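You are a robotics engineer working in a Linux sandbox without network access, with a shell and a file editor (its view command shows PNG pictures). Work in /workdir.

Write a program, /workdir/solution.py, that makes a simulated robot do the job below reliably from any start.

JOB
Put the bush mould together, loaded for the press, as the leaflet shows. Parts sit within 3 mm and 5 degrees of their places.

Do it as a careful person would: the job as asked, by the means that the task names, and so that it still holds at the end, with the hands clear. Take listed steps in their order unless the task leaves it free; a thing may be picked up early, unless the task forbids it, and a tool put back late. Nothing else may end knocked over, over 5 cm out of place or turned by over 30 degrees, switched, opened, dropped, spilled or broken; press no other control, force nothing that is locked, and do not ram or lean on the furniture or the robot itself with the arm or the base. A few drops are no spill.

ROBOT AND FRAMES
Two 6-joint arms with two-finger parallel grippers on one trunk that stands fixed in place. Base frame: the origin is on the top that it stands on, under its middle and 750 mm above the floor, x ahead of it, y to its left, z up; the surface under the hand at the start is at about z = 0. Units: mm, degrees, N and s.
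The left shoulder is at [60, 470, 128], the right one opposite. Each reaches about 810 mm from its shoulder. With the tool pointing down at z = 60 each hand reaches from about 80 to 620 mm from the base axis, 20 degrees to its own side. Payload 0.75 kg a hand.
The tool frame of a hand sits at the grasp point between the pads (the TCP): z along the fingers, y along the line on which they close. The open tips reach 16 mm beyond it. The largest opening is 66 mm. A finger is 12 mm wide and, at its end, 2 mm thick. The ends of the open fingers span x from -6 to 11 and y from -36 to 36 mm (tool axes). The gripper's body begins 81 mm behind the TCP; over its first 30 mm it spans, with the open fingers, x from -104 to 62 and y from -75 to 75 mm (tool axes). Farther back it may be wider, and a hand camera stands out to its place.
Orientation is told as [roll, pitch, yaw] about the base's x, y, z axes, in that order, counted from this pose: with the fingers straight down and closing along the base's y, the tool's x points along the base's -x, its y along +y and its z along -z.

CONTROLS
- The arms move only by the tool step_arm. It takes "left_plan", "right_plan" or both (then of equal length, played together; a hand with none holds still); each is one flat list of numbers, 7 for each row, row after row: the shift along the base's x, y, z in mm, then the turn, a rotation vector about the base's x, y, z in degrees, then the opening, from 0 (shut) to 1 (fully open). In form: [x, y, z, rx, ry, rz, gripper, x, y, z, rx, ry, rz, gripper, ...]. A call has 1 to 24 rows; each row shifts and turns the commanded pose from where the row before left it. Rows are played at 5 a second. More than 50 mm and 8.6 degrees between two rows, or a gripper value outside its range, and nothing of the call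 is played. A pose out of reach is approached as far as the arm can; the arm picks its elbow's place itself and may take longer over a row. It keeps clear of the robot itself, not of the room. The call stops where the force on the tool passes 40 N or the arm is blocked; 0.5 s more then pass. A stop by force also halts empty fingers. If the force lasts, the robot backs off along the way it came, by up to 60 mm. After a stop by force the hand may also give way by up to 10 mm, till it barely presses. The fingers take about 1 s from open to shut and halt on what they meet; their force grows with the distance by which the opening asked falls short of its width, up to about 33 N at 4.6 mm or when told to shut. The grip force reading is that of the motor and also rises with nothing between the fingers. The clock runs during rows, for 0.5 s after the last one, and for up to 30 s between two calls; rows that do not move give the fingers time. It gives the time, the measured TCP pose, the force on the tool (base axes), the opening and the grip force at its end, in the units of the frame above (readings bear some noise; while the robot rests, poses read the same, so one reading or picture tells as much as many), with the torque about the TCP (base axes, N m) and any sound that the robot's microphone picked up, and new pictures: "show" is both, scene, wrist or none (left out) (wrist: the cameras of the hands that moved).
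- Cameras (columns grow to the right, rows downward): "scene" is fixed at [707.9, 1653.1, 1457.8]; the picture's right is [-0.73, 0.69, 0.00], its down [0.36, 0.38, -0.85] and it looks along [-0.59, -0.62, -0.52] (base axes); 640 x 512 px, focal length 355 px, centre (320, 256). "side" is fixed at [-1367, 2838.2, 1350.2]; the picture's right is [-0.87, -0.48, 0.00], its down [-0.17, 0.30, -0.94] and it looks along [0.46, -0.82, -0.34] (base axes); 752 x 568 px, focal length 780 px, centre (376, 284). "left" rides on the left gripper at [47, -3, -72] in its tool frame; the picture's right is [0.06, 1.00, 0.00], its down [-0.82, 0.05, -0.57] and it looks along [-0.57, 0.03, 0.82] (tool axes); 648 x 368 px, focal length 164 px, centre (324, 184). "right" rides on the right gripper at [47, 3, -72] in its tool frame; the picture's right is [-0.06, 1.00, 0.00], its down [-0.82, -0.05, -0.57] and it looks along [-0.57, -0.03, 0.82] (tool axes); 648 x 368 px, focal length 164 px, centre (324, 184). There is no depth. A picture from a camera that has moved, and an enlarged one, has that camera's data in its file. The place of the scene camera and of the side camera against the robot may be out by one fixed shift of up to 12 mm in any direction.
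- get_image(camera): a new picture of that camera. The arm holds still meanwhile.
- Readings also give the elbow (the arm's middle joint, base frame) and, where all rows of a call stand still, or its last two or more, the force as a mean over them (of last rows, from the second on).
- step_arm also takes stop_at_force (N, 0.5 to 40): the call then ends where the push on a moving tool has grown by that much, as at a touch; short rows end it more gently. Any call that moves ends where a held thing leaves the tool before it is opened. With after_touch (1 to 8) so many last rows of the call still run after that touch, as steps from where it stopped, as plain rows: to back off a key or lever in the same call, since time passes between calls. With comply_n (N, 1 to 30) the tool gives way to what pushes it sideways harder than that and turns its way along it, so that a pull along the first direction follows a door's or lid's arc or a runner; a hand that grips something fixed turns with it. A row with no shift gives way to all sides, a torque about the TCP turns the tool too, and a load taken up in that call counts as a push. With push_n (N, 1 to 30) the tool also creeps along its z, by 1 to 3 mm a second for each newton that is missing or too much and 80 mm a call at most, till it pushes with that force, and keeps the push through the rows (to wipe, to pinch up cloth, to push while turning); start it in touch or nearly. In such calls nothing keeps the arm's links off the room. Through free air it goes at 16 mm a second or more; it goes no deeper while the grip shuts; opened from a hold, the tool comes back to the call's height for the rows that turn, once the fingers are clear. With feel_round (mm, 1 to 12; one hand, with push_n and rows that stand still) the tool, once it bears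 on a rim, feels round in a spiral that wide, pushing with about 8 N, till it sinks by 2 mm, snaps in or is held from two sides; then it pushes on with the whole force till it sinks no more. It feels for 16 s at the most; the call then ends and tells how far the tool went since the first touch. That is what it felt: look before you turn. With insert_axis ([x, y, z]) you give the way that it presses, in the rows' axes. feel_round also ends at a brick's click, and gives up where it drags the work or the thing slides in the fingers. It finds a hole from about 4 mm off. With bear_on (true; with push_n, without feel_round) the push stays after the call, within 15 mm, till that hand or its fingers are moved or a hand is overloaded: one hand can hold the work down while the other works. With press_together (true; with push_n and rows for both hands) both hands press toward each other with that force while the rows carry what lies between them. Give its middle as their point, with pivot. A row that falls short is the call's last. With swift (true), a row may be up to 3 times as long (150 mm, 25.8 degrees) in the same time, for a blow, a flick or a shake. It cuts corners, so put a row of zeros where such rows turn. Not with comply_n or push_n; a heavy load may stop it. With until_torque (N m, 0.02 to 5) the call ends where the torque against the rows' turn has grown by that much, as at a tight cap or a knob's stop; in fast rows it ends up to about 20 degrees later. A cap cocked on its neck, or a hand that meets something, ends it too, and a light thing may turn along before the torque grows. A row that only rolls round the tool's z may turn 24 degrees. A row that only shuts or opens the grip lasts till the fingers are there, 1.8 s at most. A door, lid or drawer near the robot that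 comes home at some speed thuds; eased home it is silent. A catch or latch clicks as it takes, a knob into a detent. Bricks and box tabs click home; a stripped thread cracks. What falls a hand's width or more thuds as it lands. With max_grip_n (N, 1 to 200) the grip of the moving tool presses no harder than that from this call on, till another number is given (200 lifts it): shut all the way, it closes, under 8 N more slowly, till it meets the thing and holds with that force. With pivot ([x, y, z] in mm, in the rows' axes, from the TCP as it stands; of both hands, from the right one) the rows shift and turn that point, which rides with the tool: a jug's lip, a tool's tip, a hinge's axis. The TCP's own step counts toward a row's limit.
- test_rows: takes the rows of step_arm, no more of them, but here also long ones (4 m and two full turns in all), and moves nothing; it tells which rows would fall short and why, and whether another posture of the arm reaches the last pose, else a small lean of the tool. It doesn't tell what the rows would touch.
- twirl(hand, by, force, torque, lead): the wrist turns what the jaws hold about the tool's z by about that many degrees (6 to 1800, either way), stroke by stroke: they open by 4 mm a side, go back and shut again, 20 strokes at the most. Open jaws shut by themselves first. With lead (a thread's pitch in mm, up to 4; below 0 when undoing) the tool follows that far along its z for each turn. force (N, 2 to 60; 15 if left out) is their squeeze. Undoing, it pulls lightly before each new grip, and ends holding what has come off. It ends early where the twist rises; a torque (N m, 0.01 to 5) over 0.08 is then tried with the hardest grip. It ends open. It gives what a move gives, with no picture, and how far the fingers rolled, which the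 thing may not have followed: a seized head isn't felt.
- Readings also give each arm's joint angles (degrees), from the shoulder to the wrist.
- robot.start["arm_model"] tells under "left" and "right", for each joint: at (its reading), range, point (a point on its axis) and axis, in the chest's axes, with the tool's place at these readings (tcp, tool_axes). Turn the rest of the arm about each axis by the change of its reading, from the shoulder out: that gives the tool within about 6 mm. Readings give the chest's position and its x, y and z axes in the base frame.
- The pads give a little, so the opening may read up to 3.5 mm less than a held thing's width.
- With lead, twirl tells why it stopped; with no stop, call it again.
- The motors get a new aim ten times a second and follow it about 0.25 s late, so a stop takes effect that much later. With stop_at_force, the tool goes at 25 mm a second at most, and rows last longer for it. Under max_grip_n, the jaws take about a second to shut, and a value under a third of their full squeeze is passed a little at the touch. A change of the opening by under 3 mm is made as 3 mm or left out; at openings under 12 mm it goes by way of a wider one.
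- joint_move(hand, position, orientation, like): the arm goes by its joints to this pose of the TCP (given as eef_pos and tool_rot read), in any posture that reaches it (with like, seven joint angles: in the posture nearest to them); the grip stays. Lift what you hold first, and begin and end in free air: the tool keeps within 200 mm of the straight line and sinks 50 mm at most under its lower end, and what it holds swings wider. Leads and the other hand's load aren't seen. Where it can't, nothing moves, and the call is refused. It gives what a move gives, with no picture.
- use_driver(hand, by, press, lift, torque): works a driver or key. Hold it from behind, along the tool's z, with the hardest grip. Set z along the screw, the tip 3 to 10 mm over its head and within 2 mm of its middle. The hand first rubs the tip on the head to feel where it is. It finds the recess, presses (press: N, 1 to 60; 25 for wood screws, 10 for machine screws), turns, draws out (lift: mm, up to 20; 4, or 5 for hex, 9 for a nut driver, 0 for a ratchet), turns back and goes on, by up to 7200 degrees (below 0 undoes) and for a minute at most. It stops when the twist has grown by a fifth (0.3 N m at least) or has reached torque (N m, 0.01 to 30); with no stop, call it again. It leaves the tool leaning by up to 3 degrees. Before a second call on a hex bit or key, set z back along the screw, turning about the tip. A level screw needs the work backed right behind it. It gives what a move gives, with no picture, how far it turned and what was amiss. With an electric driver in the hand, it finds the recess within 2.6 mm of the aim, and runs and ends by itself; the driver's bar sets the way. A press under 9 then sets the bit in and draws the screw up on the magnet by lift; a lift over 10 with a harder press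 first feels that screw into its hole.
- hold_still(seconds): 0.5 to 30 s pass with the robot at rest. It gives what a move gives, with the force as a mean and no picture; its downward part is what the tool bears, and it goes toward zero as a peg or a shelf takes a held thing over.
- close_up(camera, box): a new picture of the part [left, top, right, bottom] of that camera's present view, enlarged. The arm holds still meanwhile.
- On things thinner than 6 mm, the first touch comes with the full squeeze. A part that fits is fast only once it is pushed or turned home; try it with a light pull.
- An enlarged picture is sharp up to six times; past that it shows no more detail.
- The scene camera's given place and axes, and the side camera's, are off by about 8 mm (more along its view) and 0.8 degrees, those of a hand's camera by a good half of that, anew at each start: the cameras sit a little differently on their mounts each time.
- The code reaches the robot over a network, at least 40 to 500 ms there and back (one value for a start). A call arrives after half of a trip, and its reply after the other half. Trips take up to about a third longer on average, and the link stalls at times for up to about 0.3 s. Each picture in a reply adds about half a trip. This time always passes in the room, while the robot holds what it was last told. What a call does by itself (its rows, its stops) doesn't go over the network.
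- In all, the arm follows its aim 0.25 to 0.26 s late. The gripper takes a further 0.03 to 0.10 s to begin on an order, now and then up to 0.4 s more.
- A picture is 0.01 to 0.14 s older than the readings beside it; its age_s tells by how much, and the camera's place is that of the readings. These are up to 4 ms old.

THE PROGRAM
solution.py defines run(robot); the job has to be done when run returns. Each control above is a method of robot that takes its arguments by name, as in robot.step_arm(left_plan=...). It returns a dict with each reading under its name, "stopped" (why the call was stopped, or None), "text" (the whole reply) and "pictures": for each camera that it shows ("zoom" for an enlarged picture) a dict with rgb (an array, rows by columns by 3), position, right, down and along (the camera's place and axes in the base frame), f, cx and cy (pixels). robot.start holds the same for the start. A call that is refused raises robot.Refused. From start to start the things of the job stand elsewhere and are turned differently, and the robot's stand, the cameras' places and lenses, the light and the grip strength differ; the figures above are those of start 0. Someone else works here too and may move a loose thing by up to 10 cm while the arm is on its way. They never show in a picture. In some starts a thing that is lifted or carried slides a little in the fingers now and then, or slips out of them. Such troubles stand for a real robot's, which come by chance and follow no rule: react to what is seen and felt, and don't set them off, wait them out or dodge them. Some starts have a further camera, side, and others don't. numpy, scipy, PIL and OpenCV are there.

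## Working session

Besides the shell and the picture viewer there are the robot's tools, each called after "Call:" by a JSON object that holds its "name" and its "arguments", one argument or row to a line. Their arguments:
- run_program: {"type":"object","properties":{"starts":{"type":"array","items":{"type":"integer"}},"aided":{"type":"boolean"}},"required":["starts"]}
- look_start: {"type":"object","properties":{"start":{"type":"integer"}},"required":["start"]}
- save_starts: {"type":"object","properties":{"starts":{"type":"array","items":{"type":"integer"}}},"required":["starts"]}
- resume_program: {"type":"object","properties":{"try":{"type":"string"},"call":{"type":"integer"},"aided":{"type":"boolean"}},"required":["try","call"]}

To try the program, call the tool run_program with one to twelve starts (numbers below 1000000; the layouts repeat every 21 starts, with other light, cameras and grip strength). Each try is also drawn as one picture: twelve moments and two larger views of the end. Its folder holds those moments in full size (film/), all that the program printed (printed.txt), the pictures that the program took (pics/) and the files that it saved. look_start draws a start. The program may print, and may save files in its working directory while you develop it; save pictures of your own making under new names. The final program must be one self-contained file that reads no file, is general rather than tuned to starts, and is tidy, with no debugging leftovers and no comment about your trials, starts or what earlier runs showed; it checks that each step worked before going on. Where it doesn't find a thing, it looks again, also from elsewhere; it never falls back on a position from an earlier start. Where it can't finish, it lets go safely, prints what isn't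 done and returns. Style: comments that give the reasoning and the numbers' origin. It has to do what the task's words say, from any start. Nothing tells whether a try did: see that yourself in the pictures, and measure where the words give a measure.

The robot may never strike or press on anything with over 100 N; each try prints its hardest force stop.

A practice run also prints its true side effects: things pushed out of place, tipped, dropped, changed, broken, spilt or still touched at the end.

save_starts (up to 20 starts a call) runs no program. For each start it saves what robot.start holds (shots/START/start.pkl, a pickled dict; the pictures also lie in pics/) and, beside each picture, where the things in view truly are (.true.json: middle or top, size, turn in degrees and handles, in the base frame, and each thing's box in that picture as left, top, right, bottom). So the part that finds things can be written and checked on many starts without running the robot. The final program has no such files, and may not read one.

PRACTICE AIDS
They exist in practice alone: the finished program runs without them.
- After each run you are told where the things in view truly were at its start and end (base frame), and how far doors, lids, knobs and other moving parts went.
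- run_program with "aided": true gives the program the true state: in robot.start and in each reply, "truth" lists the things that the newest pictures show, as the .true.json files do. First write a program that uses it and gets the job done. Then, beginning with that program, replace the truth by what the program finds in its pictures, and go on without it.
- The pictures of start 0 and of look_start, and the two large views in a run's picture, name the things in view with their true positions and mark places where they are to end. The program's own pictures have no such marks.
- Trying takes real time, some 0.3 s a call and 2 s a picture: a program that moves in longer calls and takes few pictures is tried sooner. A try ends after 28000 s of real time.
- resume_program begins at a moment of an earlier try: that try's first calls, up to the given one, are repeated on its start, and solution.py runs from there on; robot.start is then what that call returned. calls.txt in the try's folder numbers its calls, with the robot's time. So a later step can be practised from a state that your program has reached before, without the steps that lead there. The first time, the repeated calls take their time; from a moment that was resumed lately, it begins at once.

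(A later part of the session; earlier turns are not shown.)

```bash
cd /workdir; sed -n 470,930p solution.py
```

```text
            seen = self.sees(points, others)
            points, along = points[seen], along[seen]
        uv = self.project(points)
        normals = unit(self.project(points + 0.1 * along) - uv)[:, ::-1] * (1, -1)
        return points, uv, normals

    def tints(self, shape, T, others):
        """Colours within a shape's outline, as shares of the table's (most of any picture)."""
        solid = shape.solids[0]
        points = apply(T, solid.middle + 0.9 * (solid.points - solid.middle))
        points = points[self.sees(points, others)]
        return lookup(self.smooth, self.project(points)[None])[0] / self.table if len(points) else np.zeros((0, 3))

    def edge_peaks(self, uv, normals, reach):
        """Along each normal: the sub-pixel offsets of the edges and how much each counts."""
        steps = np.arange(-reach - 2, reach + 3)[None, :, None]
        profile = sum(lookup(self.smooth, (uv + k * normals[:, ::-1] * (1, -1))[:, None]
                             + steps * normals[:, None]) for k in (-1.5, 0, 1.5)) / 3
        slope = np.sqrt(((profile[:, 2:] - profile[:, :-2]) ** 2).mean(2)) / 2
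        a, b, c = slope[:, :-2], slope[:, 1:-1], slope[:, 2:]
        peak = (b >= a) & (b > c)
        offsets = np.arange(-reach, reach + 1) + peak * 0.5 * (a - c) / np.minimum(a - 2 * b + c, -1e-6)
        # Sharpening puts weaker echoes beside an edge; they count by their share of it.
        echo = b / np.maximum(cv2.dilate(slope, np.ones((1, 7)))[:, 1:-1], 1e-3)
        return offsets, peak * echo * b ** 2 / (b ** 2 + FAINT ** 2)


def lookup(image, uv):
    uv = uv.astype(np.float32)
    return cv2.remap(image, uv[..., 0], uv[..., 1], cv2.INTER_LINEAR, borderMode=cv2.BORDER_REPLICATE)


class Match:
    """A shape's pose in pictures: `score` is the share of its `count` edge points found."""

    def __init__(self, T, score=0.0, count=0, information=None):
        self.T, self.score, self.count, self.information = T, score, count, information

    def merit(self):
        return self.score * self.count / (self.count + 20)


def fit(shape, T, views, spread, reach=2.0, slop=0.25, others=(), prior=None):
    """Pull a shape from T onto the edges in `views`.

    Each sample is drawn to the edges within `reach` mm, then to ever nearer ones, down to
    `slop` mm or a pixel. `spread` is how far the pose may be from `prior` (T if none is given),
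    as a nudge.
    """
    prior = T if prior is None else prior
    stiffness = np.diag(1 / np.square(spread)) if np.ndim(spread) == 1 else np.linalg.inv(spread)
    views = [view for view in views if view.covers(apply(T, shape.corners()))]
    if not views:
        return Match(T)
    scale = np.median([view.scale(T[:3, 3]) for view in views])
    first, last = max(1.0, reach * scale), max(1.0, slop * scale)
    for width in np.r_[np.geomspace(max(first, last), last, int(np.log(first / last + 1) / 0.45) + 2), last]:
        rows = []
        for view in views:
            points, uv, normals = view.samples(shape, T, others)
            if len(points):
                local = apply(inverse(view.camera), points)
                pull = np.c_[normals, -(normals * local[:, :2]).sum(1) / local[:, 2]]
                pull = view.f / local[:, 2:] * pull @ view.camera[:3, :3].T
                rows.append((np.c_[np.cross(points - T[:3, 3], pull), pull],
                             *view.edge_peaks(uv, normals, int(2.5 * width) + 1)))
        if not rows:
            return Match(T)
        J, offsets, strength = (np.vstack(column) for column in zip(*rows))
        x, back = np.zeros(6), gap(prior, T)
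        for _ in range(3):
            w = strength * np.exp(-0.5 * ((offsets - (J @ x)[:, None]) / width) ** 2)
            total = w.sum(1)
            # Neighbouring samples share their errors, so four count as one reading.
            weighted = J.T * (total / (total + 0.2)) / (4 * width ** 2)
            information = weighted @ J
            x = np.linalg.solve(information + stiffness,
                                weighted @ ((w * offsets).sum(1) / (total + 1e-9)) + stiffness @ back)
        T = nudge(T, x)
    return Match(T, float(w.max(1).mean()), len(J), information)


def best(matches):
    """The best of some matches; one that rests on few edge points counts for less."""
    return max(matches, key=Match.merit, default=Match(np.eye(4)))


def edge_map(views, height, low, size, step):
    """The views' edges laid on a level plane, where only those at its height coincide.

    Each is a complex number with twice the gradient's angle, so dark on light is the same as
    light on dark, and a length that saturates at 1, so faint edges count as much as strong ones.
    """
    total, weight = np.zeros(size[::-1], np.complex64), np.full(size[::-1], 1e-3, np.float32)
    for view in views:
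        outline = (view.ground(np.array([(0, 0), (WIDTH, 0), (0, HEIGHT), (WIDTH, HEIGHT)]), height) - low) / step
        (x0, y0), (x1, y1) = (np.clip(v, 0, size).astype(int) for v in (outline.min(0), outline.max(0)))
        if min(x1 - x0, y1 - y0) < 5:
            continue
        x, y = np.meshgrid(low[0] + step * np.arange(x0, x1), low[1] + step * np.arange(y0, y1))
        grid = np.dstack([x, y, np.full_like(x, height)])
        uv, scale = view.project(grid), view.scale(grid)
        blur = 0.7 * step * np.median(scale)
        image = lookup(cv2.GaussianBlur(view.smooth, (0, 0), blur) if blur > 0.8 else view.smooth, uv)
        gx, gy = (cv2.Sobel(image, cv2.CV_32F, i, 1 - i, scale=1 / 8) for i in (1, 0))
        # Near and steep views tell more than far and slanting ones.
        share = cv2.remap(view.free, *np.moveaxis(uv.astype(np.float32), 2, 0), cv2.INTER_NEAREST)
        share = share * (scale * np.abs(unit(grid - view.camera[:3, 3])[..., 2]) ** 2) ** 2
        field = (gx * gx - gy * gy + 2j * gx * gy).mean(2) / ((gx * gx + gy * gy).mean(2) + FAINT ** 2)
        total[y0:y1, x0:x1] += share * field
        weight[y0:y1, x0:x1] += share
    return total / weight


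def candidates(shape, rest, yaws, views, low, high, count):
    """Likely poses of a shape that lies as `rest`, between the corners `low` and `high`: where
    its outline from above best covers the views' edges. `yaws` is the angle it may be turned by."""
    points, along = shape.edges(apply(inverse(rest), (0, 0, 1e4)))
    points, along = apply(rest, points), along @ rest[:3, :3].T
    level = np.abs(along[:, 2]) < 0.1
    top = level & (np.abs(points[:, 2] - np.percentile(points[level, 2], 70, method="nearest")) < 3)
    points, along = points[top], along[top]
    place, normal = points[:, 0] + 1j * points[:, 1], along[:, 1] - 1j * along[:, 0]
    radius = np.abs(place).max()
    step = max(0.8, radius / 45)
    low = np.array(low, float) - radius
    size = np.array([cv2.getOptimalDFTSize(int(v)) for v in (np.array(high) + radius - low) / step])
    spectrum = fft2(edge_map(views, points[:, 2].mean(), low, size, step))
    scores, turns = np.zeros(size[::-1], np.float32), np.zeros(size[::-1])
    # From one turn to the next the outline's far end moves by two cells.
    for yaw in np.arange(0, yaws + 1e-6, 2 * step / radius):
        cells = place * np.exp(1j * yaw) / step
        template = np.zeros(size[::-1], np.complex64)
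        np.add.at(template, (np.rint(cells.imag).astype(int), np.rint(cells.real).astype(int)),
                  (normal * np.exp(1j * yaw)) ** 2 / len(place))
        score = ifft2(spectrum * fft2(template).conj()).real
        turns[score > scores] = yaw
        scores = np.maximum(scores, score)
    rim = int(radius / step)
    peaks = scores >= np.maximum(cv2.dilate(scores, np.ones((9, 9))), 0.12)
    rows, columns = np.array(np.nonzero(peaks[rim:-rim, rim:-rim])) + rim
    return [flat(*(low + step * np.array([columns[i], rows[i]])), 0, turns[rows[i], columns[i]]) @ rest
            for i in np.argsort(-scores[rows, columns])[:count]]

# ---------------------------------------------------------------- an arm

JOINTS = [0, 1, 3, 4, 5, 6]         # the third of the seven readings is a dummy
# Half the band in which each joint stays put by friction, and the band's middle (measured with
# 2 mm steps). The shoulder's are for the wrist 400 mm out, and grow with that distance.
FRICTION = np.array([0.14, 0.64, 0.38, 0.15, 0.15, 0.13]) * DEG
SAG = np.array([0, -0.8, -0.37, 0, 0, 0]) * DEG
# How far a joint gives for each N mm, from its lag under a load and against a stop.
GIVE = np.array([0.25, 0.25, 0.2, 0.4, 0.4, 1.0]) * DEG / 1000
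# How far off the readings may be: six joint zeros, the camera's mount, the arm's foot.
ERROR_SPREAD = np.r_[np.array([1, 1, 1, 3, 2, 2]) * DEG, [0.4 * DEG] * 3, [4.0] * 3,
                     [0.3 * DEG] * 3, 3.0, 3.0, 1.0]
# Joint ranges clear of the postures in which a small step of the tool is a large one of the
# joints: the arm stretched or folded, the wrist straight or over the shoulder.
EASY = np.array([(-60, -58, 16, -100, 20, -180), (150, 180, 166, 100, 180, 180)])
REST = 1        # rows without a shift that end a move, as the arm follows 0.25 s late


class Arm:
    """One arm: where its tool truly is, and moves that allow for its joints' friction."""

    def __init__(self, robot, name):
        self.robot, self.name = robot, name
        self.side = 1 if name == "left" else -1
        start, model = robot.start, robot.start["arm_model"][name]
        chest = pose(np.array(start["chest axes"]).T, start["chest position"])
        self.axes = unit(np.array(model["axis"])[JOINTS] @ chest[:3, :3].T)
        self.points = apply(chest, np.array(model["point"])[JOINTS])
        self.zero = np.array(model["at"])[JOINTS] * DEG
        low, high = np.array(model["range"])[JOINTS].T
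        self.limits = np.array([np.maximum(low + 4, EASY[0]), np.minimum(high - 4, EASY[1])]) * DEG
        u, _, v = np.linalg.svd(np.array(model["tool_axes"]).T)
        self.home = chest @ pose(u @ v, model["tcp"])
        self.shoulder = self.points[1]
        self.read(start)
        picture = start["pictures"][name]
        u, _, v = np.linalg.svd(np.array([picture[k] for k in ("right", "down", "along")]).T)
        self.told_mount = inverse(self.home) @ pose(u @ v, picture["position"])
        self.set_errors(np.zeros(18))
        self.aim, self.aim_known = None, False
        self.grip = MAX_OPENING
        self.held = None        # a Body, with its pose in the tool frame
        # Command minus reading for each joint: the band's middle and half width, learnt on the way.
        self.band = np.c_[SAG, FRICTION]
        self.doubt = np.array([np.diag([0.7 * DEG, 0.3 * h]) ** 2 for h in FRICTION])
        self.heading = np.zeros(6)

    # -- kinematics

    def chain(self, q):
        """The tool pose that joint readings q stand for, and its Jacobian as nudges."""
        R, t, axes, points = np.eye(3), np.zeros(3), [], []
        for axis, point, angle in zip(self.axes, self.points, q - self.zero):
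            axes.append(R @ axis)
            points.append(R @ point + t)
            R = R @ turn(axis * angle)
            t = points[-1] - R @ point
        T = pose(R, t) @ self.home
        return T, np.c_[axes, np.cross(axes, T[:3, 3] - points)].T

    def set_errors(self, errors):
        self.errors = errors
        self.mount = nudge(self.told_mount, errors[6:12])
        foot = pose(p=self.points[0])
        self.foot = nudge(foot, errors[12:]) @ inverse(foot)

    def tool(self, q=None):
        """Where the tool truly is at readings q (now, if none are given)."""
        return self.foot @ self.chain((self.q if q is None else q) + self.errors[:6])[0]

    def solve(self, T, seed=None):
        """The readings at which the tool truly is at T, or None if it can't get there."""
        goal = inverse(self.foot) @ T
        q = self.rough(goal) if seed is None else seed + self.errors[:6]
        if q is None:
            return None
        for _ in range(12):
            now, J = self.chain(q)
            miss = gap(goal, now)
            if norm(miss[3:]) < 0.02 and norm(miss[:3]) < 1e-4:
                q = q - self.errors[:6]
                return q if self.slack(q) > 0 else None
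            q = q + np.clip(np.linalg.lstsq(J, miss, rcond=None)[0], -0.5, 0.5)
        return None

    def wrist(self, T):
        """From the shoulder to the wrist, with the tool at T."""
        return apply(T @ inverse(self.home), self.points[4]) - self.shoulder

    def rough(self, T):
        """Elbow-up joint angles for T in closed form, taking the links' offsets as small."""
        wrist = self.wrist(T)
        upper, fore = self.points[2] - self.shoulder, self.points[4] - self.points[2]
        a, b, c = norm(upper), norm(fore), norm(wrist)
        if not 0.2 * (a + b) < c < a + b - 1:
            return None

        def rise(v):
            return np.arctan2(v[2], norm(v[:2]))

        lift = rise(wrist) + np.arccos((a * a + c * c - b * b) / (2 * a * c))
        bend = np.arccos((c * c - a * a - b * b) / (2 * a * b))
        q = self.zero.copy()
        q[0] += self.axes[0, 2] * wrap(np.arctan2(wrist[1], wrist[0]) - np.arctan2(fore[1], fore[0]))
        q[1] -= lift - np.arctan2(upper[2], upper[:2] @ unit(fore[:2]))
        q[2] += bend - np.arccos(unit(upper) @ unit(fore))
        for _ in range(6):
            now, J = self.chain(q)
            q[3:] += np.clip(np.linalg.lstsq(J[:3, 3:], gap(T, now)[:3], rcond=None)[0], -0.8, 0.8)
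        q[5] = wrap(q[5])
        return q

    def slack(self, q):
        """Degrees left to the nearest of the limits that this program keeps to."""
        return np.minimum(q - self.limits[0], self.limits[1] - q).min() / DEG

    # -- moves

    def read(self, reply):
        """Joint angles from a reply: the angles (0.04 degrees of noise) and the pose (0.15 mm)."""
        name = self.name
        q = np.array(reply[name + "_joint angles"])[JOINTS] * DEG
        R = Rotation.from_euler("xyz", reply[name + "_tool_rot"], degrees=True).as_matrix()
        T, J = self.chain(q)
        weights = 1 / np.r_[[0.04 * DEG] * 3, [0.15] * 3] ** 2
        miss = gap(pose(R @ FINGERS_DOWN, reply[name + "_eef_pos"]), T)
        self.q = q + np.linalg.solve(J.T * weights @ J + np.eye(6) / (0.04 * DEG) ** 2, J.T * weights @ miss)
        self.opening = reply[name + "_opening"]
        self.force = np.array(reply[name + "_contact_force"])

    def play(self, aims, rest=REST, **options):
        """Send commanded poses as rows."""
        rows, aim = [], self.aim
        for new in list(aims) + [aims[-1]] * rest:
            step = gap(new, aim)
            parts = int(max(norm(step[3:]) / 48, norm(step[:3]) / (8.3 * DEG))) + 1
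            rows += [np.r_[step[3:] / parts, step[:3] / parts / DEG, self.grip / MAX_OPENING]] * parts
            aim = new
        for i in range(0, len(rows), 24):
            reply = self.robot.step_arm(**{self.name + "_plan": np.ravel(rows[i:i + 24]).tolist()}, **options)
            self.read(reply)
            short = [line for line in reply["text"].splitlines() if "out of reach" in line]
            if reply["stopped"] or short:
                self.aim, self.aim_known = self.chain(self.q + self.band[:, 0] * self.lever(self.q))[0], False
                raise Trouble("the %s arm was stopped: %s" % (self.name, reply["stopped"] or short[0]))
        self.aim = aim

    def lever(self, q):
        return np.array([1, max(0.4, norm(self.wrist(self.chain(q)[0])[:2]) / 400), 1, 1, 1, 1])

    def follow(self, path, rest=REST, free=True, push=0.0):
        """Take the joints through the readings in `path`, a row each.

        A joint trails its command by the edge of its friction band, so the command leads by
        that much in the direction in which the joint has to go. It also leads by what each
        joint gives under the load, less a `push` (N) that then acts straight down. After a move
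        through `free` air, what the joints still trail by corrects the bands.
        """
        begin, last, aims = self.q.copy(), self.q, []
        lift = (self.held.kind.weight if self.held else 0) - push
        for q in path:
            moving = np.abs(q - last) > 0.02 * DEG
            self.heading = np.where(moving, np.sign(q - last), self.heading)
            last = np.where(moving, q, last)
            command = q + (self.band[:, 0] + self.heading * self.band[:, 1]) * self.lever(q)
            aims.append(self.chain(command + GIVE * self.chain(q)[1][5] * lift)[0])
        self.play(aims, rest)
        if free and self.aim_known:
            self.learn((command - self.q) / self.lever(self.q), np.abs(self.q - begin).max())

    def learn(self, lag, travel):
        """A Kalman step for each joint's band; the bands drift with the posture."""
        drift = 0.15 * DEG + min(0.02 * travel, 0.2 * DEG)
        for j in range(6):
            P = self.doubt[j] + np.diag([drift, 0.15 * drift]) ** 2
            H = np.array([1.0, self.heading[j]])
            gain = P @ H / (H @ P @ H + (0.05 * DEG) ** 2)
            self.band[j] += gain * (lag[j] - H @ self.band[j])
            self.doubt[j] = P - np.outer(gain, H @ P)
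        self.band[:, 1] = np.clip(self.band[:, 1], 0.3 * FRICTION, 2 * FRICTION)

    def timed(self, corners, pace, start=None):
        """Rows along straight joint moves through `corners`: at most `pace` mm or pace / 5
        degrees of the tool to a row, easing in and out."""
        corners = np.array([self.q if start is None else start] + list(corners))
        steps = [gap(self.tool(b), self.tool(a)) for a, b in zip(corners, corners[1:])]
        turns = np.abs(np.diff(corners, axis=0)).max(1) / DEG
        marks = np.r_[0, np.cumsum([max(norm(s[3:]), 5 * t, 1e-6) for s, t in zip(steps, turns)])]
        count = int(marks[-1] / pace) + 3
        speed = np.minimum(1, np.minimum(np.arange(count) + 1, count - np.arange(count) - 0.5) / 2.5)
        at = np.cumsum(speed) / speed.sum() * marks[-1]
        return np.array([np.interp(at, marks, column) for column in corners.T]).T

    def reach(self, T, seed=None):
        q = self.solve(T, seed)
        if q is None:
            raise Trouble("a pose is out of the %s arm's reach" % self.name)
        return q

    def slide(self, T, pace=8.0, free=True, push=0.0):
        """Take the tool to T in a straight line; a short one is a single row, which strays least."""
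        begin, path = self.tool(), [self.q]
        way = gap(T, begin)
        count = int(max(norm(way[3:]), 200 * norm(way[:3])) / pace) + 1
        for i in range(1, count + 1):
            path.append(self.reach(nudge(begin, way * i / count), path[-1]))
        self.follow(path[1:], REST + (pace > 8), free, push)

    def step(self, T, points, free=True, push=0.0):
        """One short row towards T that puts the tool's `points` on their vertical lines.

        To turn back one of the three large joints, its command has to jump across the friction
        band (10 mm and more at the tool), and it lands a millimetre off. So these only go on,
        and the wrist makes up the rest by leaning the tool some tenths of a degree.
        """
        now, J = self.tool(), self.chain(self.q + self.errors[:6])[1]
        rows, wanted = [J[:3] / (0.7 * DEG)], [gap(T, now)[:3] / (0.7 * DEG)]
        for point in points:
            weights = 1 / np.array([0.15, 0.15, 0.7])
            rows.append(weights[:, None] * (J[3:] + np.cross(J[:3].T, now[:3, :3] @ point).T))
            wanted.append(weights * (apply(T, point) - apply(now, point)))
        going = self.heading * (1, 1, 1, 0, 0, 0)
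        bounds = np.where(going > 0, 0, -np.inf), np.where(going < 0, 0, np.inf)
        change = lsq_linear(np.vstack(rows), np.concatenate(wanted), bounds, "bvls").x
        self.follow([self.q + change], REST + 1, free, push)

    def off_line(self, T, points):
        """How far the tool's `points` are beside where they would be at T."""
        return np.linalg.norm((apply(self.tool(), points) - apply(T, points))[:, :2], axis=1).max()

    def approach(self, T, points, within):
        """Bring the tool down to T in steps, until its `points` are `within` so many mm of their line.

        Every joint arrives from the side from which it will go on downwards: what it trails by
        at one step is what it will trail by at the next.
        """
        first = self.reach(shifted(T, 6 * UP), self.q)
        ahead = self.reach(T, first) - first
        side = np.where(np.abs(ahead) > 0.03 * DEG, np.sign(ahead), np.where(first > self.q, 1, -1))
        run_up = side * np.maximum(np.abs(ahead), 0.3 * DEG)
        self.follow(np.vstack([self.timed([first - 1.5 * run_up], 14), first - np.outer((0.9, 0.3), run_up)]))
        for height in (3,) + (0,) * 7:
            self.step(shifted(T, height * UP), points)
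            if not height and self.off_line(T, points) < within and self.tool()[2, 3] < T[2, 3] + 2:
                break
        if max(self.off_line(T, points), self.tool()[2, 3] - T[2, 3]) > 7:
            raise Surprise("the %s hand meets something on its way down" % self.name)

    def relax(self):
        """Take any push off, lest the hand drop when it lets go."""
        self.follow([self.q], free=False)

    def reset_aim(self):
        """Rows shift a commanded pose that no reading tells. After a joint move it is known."""
        self.aim = self.chain(self.q + self.band[:, 0] * self.lever(self.q))[0]
        angles = Rotation.from_matrix(self.aim[:3, :3] @ FINGERS_DOWN).as_euler("xyz", degrees=True)
        self.read(self.robot.joint_move(hand=self.name, position=self.aim[:3, 3].tolist(), orientation=angles.tolist(),
                                        like=np.insert(self.q / DEG, 2, 0).tolist()))
        self.aim_known = True

    def set_grip(self, opening, **options):
        """A row that only works the fingers lasts until they are there."""
        self.grip = float(np.clip(opening, 0, MAX_OPENING))
        self.play([self.aim], **options)

    # -- pictures

    def picture(self, points=None, margin=12.0):
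        """A picture enlarged on `points` and `margin` mm round them (six times at the most)."""
        if points is None:
            return View(self, self.robot.get_image(camera=self.name)["pictures"][self.name])
        local = apply(inverse(self.tool() @ self.mount), points)
        depth = np.maximum(local[:, 2:], 20)
        uv, edge = local[:, :2] / depth * FOCAL + (WIDTH / 2, HEIGHT / 2), margin * FOCAL / depth
        size = np.array([WIDTH, HEIGHT])
        low, high = np.clip((uv - edge).min(0), 0, size), np.clip((uv + edge).max(0), 0, size)
        half = max(1 / 6, ((high - low) / size).max()) * size / 2
        return self.enlarged(np.clip((low + high) / 2, half, size - half), half)

    def enlarged(self, middle, half):
        box = [int(round(v)) for v in np.r_[middle - half, middle + half]]
        return View(self, self.robot.close_up(camera=self.name, box=box)["pictures"]["zoom"])


def calibrate(arms, sightings, fingertips, base):
    """Fit both arms' errors and the base's pose to what the cameras saw.

    `sightings` are (view, match) of the mould base and `fingertips` the same of the hands' own
    fingers; each match holds its pose and information relative to the camera.
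    """
    def residuals(x):
        for i, arm in enumerate(arms):
            arm.set_errors(x[18 * i:18 * i + 18] * ERROR_SPREAD)
        T = flat(x[36], x[37], base[2, 3], x[38] / 100)
        out = [x[:36]]
        out += [root @ gap(inverse(view.arm.tool(view.q) @ view.arm.mount) @ T, seen)
                for view, seen, root in sightings]
        out += [root @ gap(inverse(view.arm.mount), seen) for view, seen, root in fingertips]
        return np.concatenate(out)

    start = np.r_[np.concatenate([arm.errors / ERROR_SPREAD for arm in arms]), base[:2, 3], 100 * yaw_of(base)]
    result = least_squares(residuals, start, loss="soft_l1", f_scale=2.5, max_nfev=12)
    residuals(result.x)     # leaves the arms with the errors that were found
    return flat(result.x[36], result.x[37], base[2, 3], result.x[38] / 100)


def sighting(view, match):
    """A match relative to its camera, with the root of its information for `calibrate`.

    The readings' own noise (0.2 mm, 0.05 degrees) limits what one picture can tell.
    """
    to_camera = np.kron(np.eye(2), view.camera[:3, :3].T)
    lever = np.eye(6)
    lever[3:, :3] = np.cross(np.eye(3), match.T[:3, 3] - view.camera[:3, 3]).T
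    noise = lever @ np.diag(np.r_[[0.05 * DEG] * 3, [0.2] * 3] ** 2) @ lever.T
    covariance = np.linalg.inv(match.information + 1e-6 * np.eye(6)) + noise
    root = np.linalg.cholesky(np.linalg.inv(to_camera @ covariance @ to_camera.T)).T
```

```bash
cd /workdir; sed -n 930,1400p solution.py
```

```text
    root = np.linalg.cholesky(np.linalg.inv(to_camera @ covariance @ to_camera.T)).T
    return view, inverse(view.camera) @ match.T, root


# ---------------------------------------------------------------- clearances and ways

FAR = 25.0          # clearances aren't told beyond this
ROOMY = 14.0        # clearance for brisk moves, in which the tool strays by up to about 8 mm


def finger_solids(tool, opening):
    return [(FINGER, tool @ frame) for frame in finger_frames(opening)]


def hand_solids(tool, opening, held=None):
    load = solids_of([Body(held.kind, tool @ held.T)]) if held else []
    return finger_solids(tool, opening) + [(solid, tool) for solid in HAND] + load


def lowest(solids):
    return min(apply(T, solid.corners)[:, 2].min() for solid, T in solids)


def highest(solids):
    return max(apply(T, solid.corners)[:, 2].max() for solid, T in solids)


def overlaps(body, others):
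    points = np.vstack([apply(T, s.middle + 0.7 * (s.points - s.middle)) for s, T in solids_of([body])])
    return any(solid.distance(apply(inverse(T), points)).min() < 0 for solid, T in solids_of(others))


class Obstacles:
    """Solids that stand still."""

    def __init__(self, solids):
        self.solids = [(s, inverse(T), apply(T, s.points)) for s, T in solids]
        self.middles = np.array([apply(T, s.middle) for s, T in solids]).reshape(-1, 3)
        self.radii = np.array([s.radius for s, _ in solids])

    def clearance(self, moving):
        """Two convex bodies meet with an edge of one of them."""
        least = FAR
        for solid, T in moving:
            points, middle = apply(T, solid.points), apply(T, solid.middle)
            for i in np.nonzero(np.linalg.norm(self.middles - middle, axis=1) - self.radii - solid.radius < least)[0]:
                other, back, edges = self.solids[i]
                if other.distance(apply(back, middle)) - solid.radius < least:
                    near = edges[np.linalg.norm(edges - middle, axis=1) < solid.radius + least]
                    least = min(least, other.distance(apply(back, points)).min(),
                                solid.distance(apply(inverse(T), near)).min(initial=FAR))
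        return least


def climb(arm, q, room):
    """Joint readings straight up from q until `room(q)` is ample, or the reach ends."""
    path = [q]
    while room(path[-1]) < ROOMY + 2 and len(path) < 18:
        q = arm.solve(shifted(arm.tool(path[0]), 8 * len(path) * UP), path[-1])
        if q is None:
            break
        path.append(q)
    return path


def way(arm, start, goal, room):
    """Corners of a joint move that keeps `room(q)` mm clear: direct, else higher or nearer.

    Lifting at the shoulder and bending the elbow never leave the reach; the wrist makes up
    for both, so the tool keeps its lean.
    """
    def bent(q, lift, bend):
        change = np.array([0, -lift - 0.6 * bend, bend, 0, lift - 0.4 * bend, 0]) * DEG
        return np.clip(q + change, *arm.limits)

    needed, ways = min(ROOMY, room(start) - 1.5, room(goal) - 1.5), []
    for lift, bend in itertools.product((0, 5, 10, 16, 24), (0, 25, 50, -25)):
        corners = [bent(start, lift, 0), bent(0.8 * start + 0.2 * goal, lift, bend),
                   bent(0.2 * start + 0.8 * goal, lift, bend), bent(goal, lift, 0), goal]
        ways.append((min(room(q) for q in arm.timed(corners, 14, start)), corners))
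        if ways[-1][0] >= needed:
            break
    clear, corners = max(ways, key=lambda w: w[0])
    if clear < min(needed, 6):
        raise Trouble("the %s arm finds no free way" % arm.name)
    return corners


# ---------------------------------------------------------------- the bench

BENCH = np.array([(-140, -560), (660, 475)])     # what the hands reach, short of the next job's things
LEAFLETS = np.array([(300, -400), (750, 850)])   # where a leaflet's foot could be in their way
ROUGH = np.r_[[4 * DEG] * 3, 20, 20, 15]         # how far off an uncalibrated camera may be
LYING_FLAT = np.r_[0.3 * DEG, 0.3 * DEG, 1, 30, 30, 1.0]
FOUND = 0.5     # merit from which a match counts; other things reach about 0.4, a part 0.6 to 0.9
PACE = 32       # mm a row between places: brisk, yet the lagging joints cut corners by little


def level(base):
    return flat(*base[:2, 3], BASE.height / 2, yaw_of(base))


def has_colour(kind, T, views, others):
    """Black parts have a quarter of the top's brightness, brass has half its share of blue."""
    if not kind.colour:
        return True
    tints = np.vstack([view.tints(kind.shape, T, others) for view in views])
    if not len(tints):
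        return False
    if kind.colour == "black":
        return np.percentile(tints.mean(1), 25) < 0.42
    return np.percentile(tints[:, 2] / (tints[:, 0] + 0.01), 25) < 0.7


class Bench:
    """Both arms and what is known to stand where."""

    def __init__(self, robot):
        self.robot = robot
        self.arms = [Arm(robot, "left"), Arm(robot, "right")]
        self.own = [Body(MAST, np.eye(4))] + [Body(ARM_FOOT, flat(*arm.shoulder[:2])) for arm in self.arms]
        self.base = None
        self.mould = [Body(BASE, np.eye(4))]    # the base and the parts in it, in the base's frame
        self.scenery, self.loose = [], []
        self.misses = []        # parts that a close look didn't find where a survey had them
        self.floor = 100.0      # a hand in transit keeps ROOMY above this: at first the guide pins
        self.stock_known = False
        self.surveys, self.enough = 0, FOUND
        self.active = None

    def built(self, base=None):
        return [Body(body.kind, (self.base if base is None else base) @ body.T) for body in self.mould]

    def bodies(self):
        return self.own + self.scenery + self.loose + ([] if self.base is None else self.built())

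    def forget(self):
        """Until the bench has been seen again, there may even be a plate on top of the guide pins."""
        self.floor, self.stock_known = 120.0, False

    # -- getting about

    def travel(self, arm, T):
        """Straight up out of tight places, across, and straight down to T; the other arm makes way."""
        if self.active not in (None, arm):
            self.park(self.active)
        self.active = arm
        obstacles = Obstacles(solids_of(self.bodies()))

        def room(q):
            moving = hand_solids(arm.tool(q), max(arm.opening, arm.grip), arm.held)
            return min(obstacles.clearance(moving), lowest(moving) - self.floor)

        out, down = climb(arm, arm.q, room), climb(arm, arm.reach(T), room)[::-1]
        if not arm.aim_known:
            arm.follow(arm.timed(out, 10))
            arm.reset_aim()
            out = [arm.q]
        legs = [(out, 12), ([out[-1]] + way(arm, out[-1], down[0], room), PACE), (down, 12)]
        arm.follow(np.vstack([arm.timed(leg[1:], pace, leg[0]) for leg, pace in legs if len(leg) > 1]), rest=2)
        if norm(gap(arm.tool(), T)[3:]) > 25:       # friction alone leaves it up to 18 mm off
            raise Surprise("something holds the %s hand back" % arm.name)

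    def park(self, arm):
        self.travel(arm, pose(attitude(0, 0), (230, arm.side * 380, 220)))
        self.active = None

    # -- calibration

    def sight_base(self, arm, view):
        """Find the base in a whole picture, then measure it in an enlarged one."""
        starts = candidates(BASE.shape, BASE.rest, np.pi, [view], *BENCH, 4)
        rough = best(fit(BASE.shape, T, [view], ROUGH, 6) for T in starts)
        if rough.merit() < 0.55:
            return None
        view = arm.picture(apply(rough.T, BASE.shape.corners()))
        match = best(fit(BASE.shape, rough.T, [view], ROUGH, reach) for reach in (1.5, 3, 6))
        return (view, match) if match.merit() > 0.65 else None

    def sight_fingertips(self, arm):
        shape = fingertips_shape(arm.opening)
        view = arm.picture(apply(arm.tool(), shape.sharp[:, 0]), 10)
        starts = [view.tool @ pose(p=shift) for shift in itertools.product((-4, 0, 4), (-4, 0, 4), (-4, 4))]
        match = best(fit(shape, T, [view], np.r_[[0.5 * DEG] * 3, 5, 5, 5], 3, 0.2, None, view.tool) for T in starts)
        return [sighting(view, match)] if match.score > 0.72 else []

    def calibrate(self):
        """Each hand's camera looks at the mould base from seven sides, and at its own fingers."""
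        sightings, fingertips = [], []

        def add(view, match):
            match.T = facing(match.T, self.base)
            sightings.append(sighting(view, match))
            self.base = calibrate(self.arms, sightings, fingertips, self.base)

        for arm in self.arms:
            arm.reset_aim()
            self.park(arm)
        for arm in self.arms:
            for x in (260, 140, 380):
                self.travel(arm, pose(attitude(0, 0), (x, arm.side * 60, 220)))
                found = self.sight_base(arm, arm.picture())
                if found:
                    break
            else:
                raise Trouble("the %s hand's camera doesn't find the mould base" % arm.name)
            if self.base is None:
                self.base = level(facing(found[1].T, flat(0, 0, 0, -np.pi / 2)))
            fingertips += self.sight_fingertips(arm)
            add(*found)
            outward = np.arctan2(*(self.base[:3, 3] - arm.shoulder)[1::-1])
            for yaw, lean, distance, beyond in ((70, 0, 230, -70), (0, 12, 210, -30), (-80, 0, 230, -70),
                                                (-35, 30, 230, 0), (35, 35, 290, 0), (0, 20, 270, -70)):
                R = attitude(outward + yaw * DEG, lean * DEG)
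                target = self.base[:3, 3] + beyond * np.array([np.cos(outward), np.sin(outward), 0])
                T = pose(R, target - R @ (arm.mount[:3, 3] + distance * np.array([-0.1, 0, 1])))
                if arm.solve(T) is None:
                    continue
                self.travel(arm, T)
                view, near = arm.picture(apply(self.base, BASE.shape.corners()), 20), self.base[:2, 3]
                starts = candidates(BASE.shape, BASE.rest, np.pi, [view], near - 30, near + 30, 2) + [self.base]
                match = best(fit(BASE.shape, T, [view], ROUGH, reach) for T in starts for reach in (2, 5))
                if match.merit() > FOUND:
                    add(view, match)
            fingertips += self.sight_fingertips(arm)
        self.base = calibrate(self.arms, sightings, fingertips, self.base)

    # -- what stands where

    def survey(self):
        """Each camera sees its side of the bench strip by strip, from other places each time.

        The fingers are in the picture's lower half, so the upper one is taken, enlarged twice.
        """
        ahead, aside, inward = ((0, 200, 0), (-25, 130, 25), (20, 290, -20))[self.surveys % 3]
        self.surveys += 1
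        views, half = [], np.array([WIDTH, HEIGHT]) / 4
        for arm in sorted(self.arms, key=lambda arm: arm is not self.active):
            arm.grip = MAX_OPENING
            for x, lean in ((390, 25), (370, 0), (230, 0), (130, -8), (125, -30)):
                T = pose(attitude(-arm.side * inward * DEG, lean * DEG), (x + ahead, arm.side * aside, 200))
                if arm.solve(T) is not None and Obstacles(solids_of(self.bodies())).clearance(hand_solids(T, MAX_OPENING)) > ROOMY:
                    self.travel(arm, T)
                    views += [arm.enlarged(half * (i, 1) + (shift, 0), half) for i, shift in ((1, 12), (3, -12))]
        return views

    def recognise(self, kind, starts, views, count, reach=2.5, within=()):
        """Up to `count` things of a kind that the views show near the poses `starts`."""
        known = self.bodies()
        taken, found = [body for body in known if body not in within], []
        matches = [fit(kind.shape, T, views, LYING_FLAT, reach, 0.7, known)
                   for T in starts if not overlaps(Body(kind, T), taken)]
        for match, miss in itertools.product(matches, self.misses):
            match.score -= 0.1 * (miss.kind is kind and norm((match.T - miss.T)[:3, 3]) < 8)
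        for match in sorted(matches, key=Match.merit, reverse=True):
            body = Body(kind, match.T)
            if (len(found) < count and match.merit() > self.enough and not overlaps(body, taken + found)
                    and has_colour(kind, match.T, views, known)):
                found.append(body)
        return found

    def search(self, kind, rest, views, count, area=BENCH):
        """Things of a kind that lie as `rest`. A small outline fits in many places, so many are tried."""
        yaws = 0 if kind.is_round and tilt_of(rest) < 1 else np.pi
        starts = candidates(kind.shape, rest, yaws, views, *area, 8 if kind.length > 100 else 70)
        found = self.recognise(kind, starts, views, count)
        if tilt_of(rest) > 1:
            # Seen from one side only, a standing pin looks like one that lies with an end at its foot.
            upright = shifted(kind.rest, (rest[2, 3] - kind.width / 2) * UP)
            ends = [flat(*apply(body.T, along * kind.height * UP)[:2]) @ upright
                    for body in found for along in np.linspace(-0.6, 0.6, 13)]
            standing = self.recognise(kind, ends, views, count)
            found = standing + [body for body in found if not overlaps(body, standing)]
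        return found[:count]

    def identify(self, views, wanted):
        """Find the mould, the scenery and the `wanted` parts; returns those that are missing."""
        mould = Assembly(self.mould)
        match = fit(mould, self.base, views, LYING_FLAT, 3, 0.7)
        if match.merit() < FOUND:
            starts = candidates(BASE.shape, BASE.rest, np.pi, views, *BENCH, 8)
            match = best([match] + [fit(mould, facing(T, self.base), views, LYING_FLAT, 3, 0.7) for T in starts])
        self.base = level(match.T)
        # Not every survey shows all the scenery (least of all the next job's leaflet), yet it is still there.
        blocks, leaflets = ([body for body in self.scenery if body.kind is kind] for kind in (BLOCK, LEAFLET))
        self.scenery, self.loose = [], []
        blocks = self.search(BLOCK, BLOCK.rest, views, 1) or blocks
        self.scenery += blocks
        # Only a leaflet's foot line lies level, and that tells little of where it ends.
        feet = candidates(LEAFLET.shape, flat(0, 0, 0, -30 * DEG), 60 * DEG, views, *LEAFLETS, 16)
        found = self.recognise(LEAFLET, [T @ flat(x, y) for T in feet for x in (0, 7, 14) for y in (-16, 0, 16)], views, 2, 4)
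        self.scenery += (found + [body for body in leaflets if not overlaps(body, found)])[:2]

        def missing(kind):
            return wanted.count(kind) - sum(body.kind is kind for body in self.loose)

        # Large things come first, as their edges mimic small ones.
        kinds = sorted(dict.fromkeys(wanted), key=lambda kind: -kind.length)
        for kind in kinds:
            if kind is GUIDE_PIN:
                starts = [block.T @ place for block in blocks for place in BLOCK_PLACES]
                self.loose += self.recognise(kind, starts, views, missing(kind), within=blocks)
            else:
                self.loose += self.search(kind, kind.rest, views, missing(kind))
        # What has slipped from a hand may lie on its side, or on top of something.
        supports = [(0.0, BENCH)]
        for body in self.built() + blocks + self.loose:
            if body.kind.length > 100:
                corners = apply(body.T, body.shape.corners())
                supports.append((corners[:, 2].max(), (corners[:, :2].min(0), corners[:, :2].max(0))))
        for (height, area), kind in itertools.product(supports, kinds):
            lying = [pose(turn([0, np.pi / 2, 0]), kind.width / 2 * UP)] if kind.is_round else []
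            for rest in lying + [kind.rest]:
                if missing(kind):
                    self.loose += self.search(kind, shifted(rest, height * UP), views, missing(kind), area)
        return [kind for kind in kinds if missing(kind)]

    def take_stock(self, wanted):
        """While a part is missing, look from elsewhere and take ever weaker matches: a close look
        comes before any grasp."""
        views = []
        for self.enough in (FOUND, FOUND - 0.03, FOUND - 0.07):
            views += self.survey()
            if not self.identify(views, wanted):
                break
        # From now on it is enough to keep above the small parts (41 mm), wherever someone moves them.
        self.floor, self.stock_known = 32.0, True


# ---------------------------------------------------------------- the job

class Place:
    """Where a part goes, in the base's frame. From `entry` mm above it something guides it."""

    def __init__(self, kind, T, entry):
        self.kind, self.T, self.entry = kind, T, entry
        self.yaws = np.arange(24) * 15 * DEG if kind.is_round else (0, np.pi)
        self.body = None        # the part that was let go here


def leaflet_places():
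    """The leaflet's steps 2 to 9. Each begins on the right, where fewer parts can easily be brought."""
    top = BASE.height / 2
    guide_tops, core_tops = (top - HOLE_DEPTH + pin.height for pin in (GUIDE_PIN, CORE_PIN))
    cavity_top = top + CAVITY_PLATE.height
    pot_top = cavity_top + POT_PLATE.height
    charge_top = pot_top - POT_DEPTH + CHARGE.height
    # The plunger plate's holes begin 12 mm above the plunger's face.
    steps = [(GUIDE_PIN, GUIDE_X, top - HOLE_DEPTH, top), (CORE_PIN, CORE_X, top - HOLE_DEPTH, top),
             (TUBE, CORE_X, top, core_tops), (CAVITY_PLATE, [0], top, guide_tops),
             (SHELL, CORE_X, top, cavity_top), (POT_PLATE, [0], cavity_top, guide_tops),
             (CHARGE, CHARGE_X, pot_top - POT_DEPTH, pot_top), (PLUNGER_PLATE, [0], charge_top, guide_tops - 12)]
    return [Place(kind, flat(x, 0, foot + kind.height / 2), mouth - foot) for kind, xs, foot, mouth in steps for x in xs]


def is_plate(kind):
    return kind.length > 100


def top_plate(bodies):
    return [body for body in bodies if is_plate(body.kind)][-1]


def span(held):
    """How wide a held part is between the fingers."""
    return held.kind.length if abs(held.T[1, 0]) > 0.7 else held.kind.width


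def room_to_open(held):
    """An opening that leaves 5 mm on either side of a part."""
    return min(MAX_OPENING, span(held) + 10)


def upended(T, up):
    """A round part's pose with that end called its top which points along `up`."""
    return T if T[:3, 2] @ up > 0 else T @ pose(np.diag([1.0, -1, -1]))


def grasp(body, yaw, lean):
    """The tool pose that takes a body by its top, and the body's pose in that tool frame."""
    kind, T = body.kind, body.T
    corner = 6 * abs(np.sin(lean))      # a leaning fingertip's corner is that much below its middle
    if tilt_of(T) < 45 * DEG:
        T = upended(T, UP)
        R, depth = T[:3, :3] @ attitude(yaw, lean), kind.bite / 2 - corner
    else:
        R, depth = attitude(np.arctan2(T[1, 2], T[0, 2]) + yaw, lean), min(5, kind.width / 2 - 2 - corner)
        T = upended(T, -R[:, 2] * (1, 1, 0))
    tip = apply(T, (kind.height - kind.bite) / 2 * UP) + R[:, 2] * depth / np.cos(lean)
    tool = pose(R, tip - R @ TIP)
    return tool, Body(kind, inverse(tool) @ T)


class Option:
    """A way to do something, and how easy it is for the arm (see Job.ease)."""

    def __init__(self, ease=-np.inf, **what):
        self.ease = ease
        self.__dict__.update(what)

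    def __bool__(self):
        return bool(self.ease > -np.inf)


def easiest(options):
    return max(options, key=lambda option: option.ease, default=Option())


HOVER = 16.0        # a held part's height over its entry while the camera looks
EASY_ENOUGH = 20.0  # of 21.3: no need to look for a better way


class Job(Bench):
    def __init__(self, robot):
        super().__init__(robot)
        self.to_do = leaflet_places()
        self.tried = []     # grasps for the present place: one that has failed is second choice

    # -- planning

    def ease(self, arm, tool, opening, rise, bodies, held=None):
        """Points for working at a pose and `rise` mm above it: up to 12 for clearance, 4.5 for
        slack in the joints and 4.8 for a bent elbow, which places the tool more precisely."""
        q = arm.solve(tool)
        high = None if q is None else arm.solve(shifted(tool, rise * UP), q)
        if high is None:
            return -np.inf
        hand = hand_solids(tool, opening, held)
        bottom = lowest(hand)
        # What is lower than the fingertips can't be met on the way down.
        obstacles = Obstacles([solid for solid in solids_of(bodies) if highest([solid]) > bottom - 0.5])
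        clear = min(obstacles.clearance(hand), lowest(hand[2:]))
        if clear < 2.5:
            return -np.inf
        return (min(clear, 12) + 0.3 * min(arm.slack(q), arm.slack(high), 15)
                + 0.12 * min(min(q[2], high[2]) / DEG - 20, 40) - (0.02 * abs(q[3]) + 0.004 * abs(q[5])) / DEG)

    def plan_seat(self, arm, held, place):
        """How to turn a held part for its place."""
        if span(held) > held.kind.width + 1:    # by its ends a charge is only taken out of a tight spot
            return Option()
        target = self.base @ place.T
        rim = highest(solids_of([top_plate(self.built())]))
        # What the part goes over ends up between the fingers with it.
        bodies = [body for body in self.bodies() if is_plate(body.kind) or norm((body.T - target)[:2, 3]) > 5]
        options = []
        for yaw in place.yaws:
            seat = place.T @ flat(0, 0, 0, yaw)
            tool = self.base @ seat @ inverse(held.T)
            # It is let go that much above its place, so that the fingertips stay above the rim.
            height = max(0.0, rim + 0.8 - lowest(finger_solids(tool, room_to_open(held))))
            if height < place.entry - 2 or held.kind is CHARGE:
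                ease = self.ease(arm, shifted(tool, height * UP), room_to_open(held), place.entry + HOVER + 8 - height, bodies)
                options.append(Option(ease, seat=seat, height=height))
        return easiest(options)

    def plan_spot(self, arm, held, spot):
        """How to stand a held part on a free spot, or else to lay it there with room to turn it up."""
        kind, bodies, options = held.kind, self.bodies(), []
        x, _, z = FINGERS_DOWN @ held.T[:3, 2]
        lying = pose(attitude(0, wrap(np.arctan2(-z, x), np.pi)) @ held.T[:3, :3], kind.width / 2 * UP)
        obstacles = Obstacles(solids_of(bodies))
        for rest, yaw in itertools.product([kind.rest] + [lying] * kind.is_round, np.arange(12) * 30 * DEG):
            body = Body(kind, flat(*spot, 0, yaw) @ rest)
            if obstacles.clearance(solids_of([body])) > 20:
                tools = [body.T @ inverse(held.T)] + [grasp(body, 0, 45 * DEG)[0]] * (rest is lying)
                ease = min(self.ease(arm, tool, room_to_open(held), 50, bodies) for tool in tools)
                options.append(Option(ease - 3 * (rest is lying), T=body.T))
        return easiest(options)

    def free_spots(self, kind):
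```

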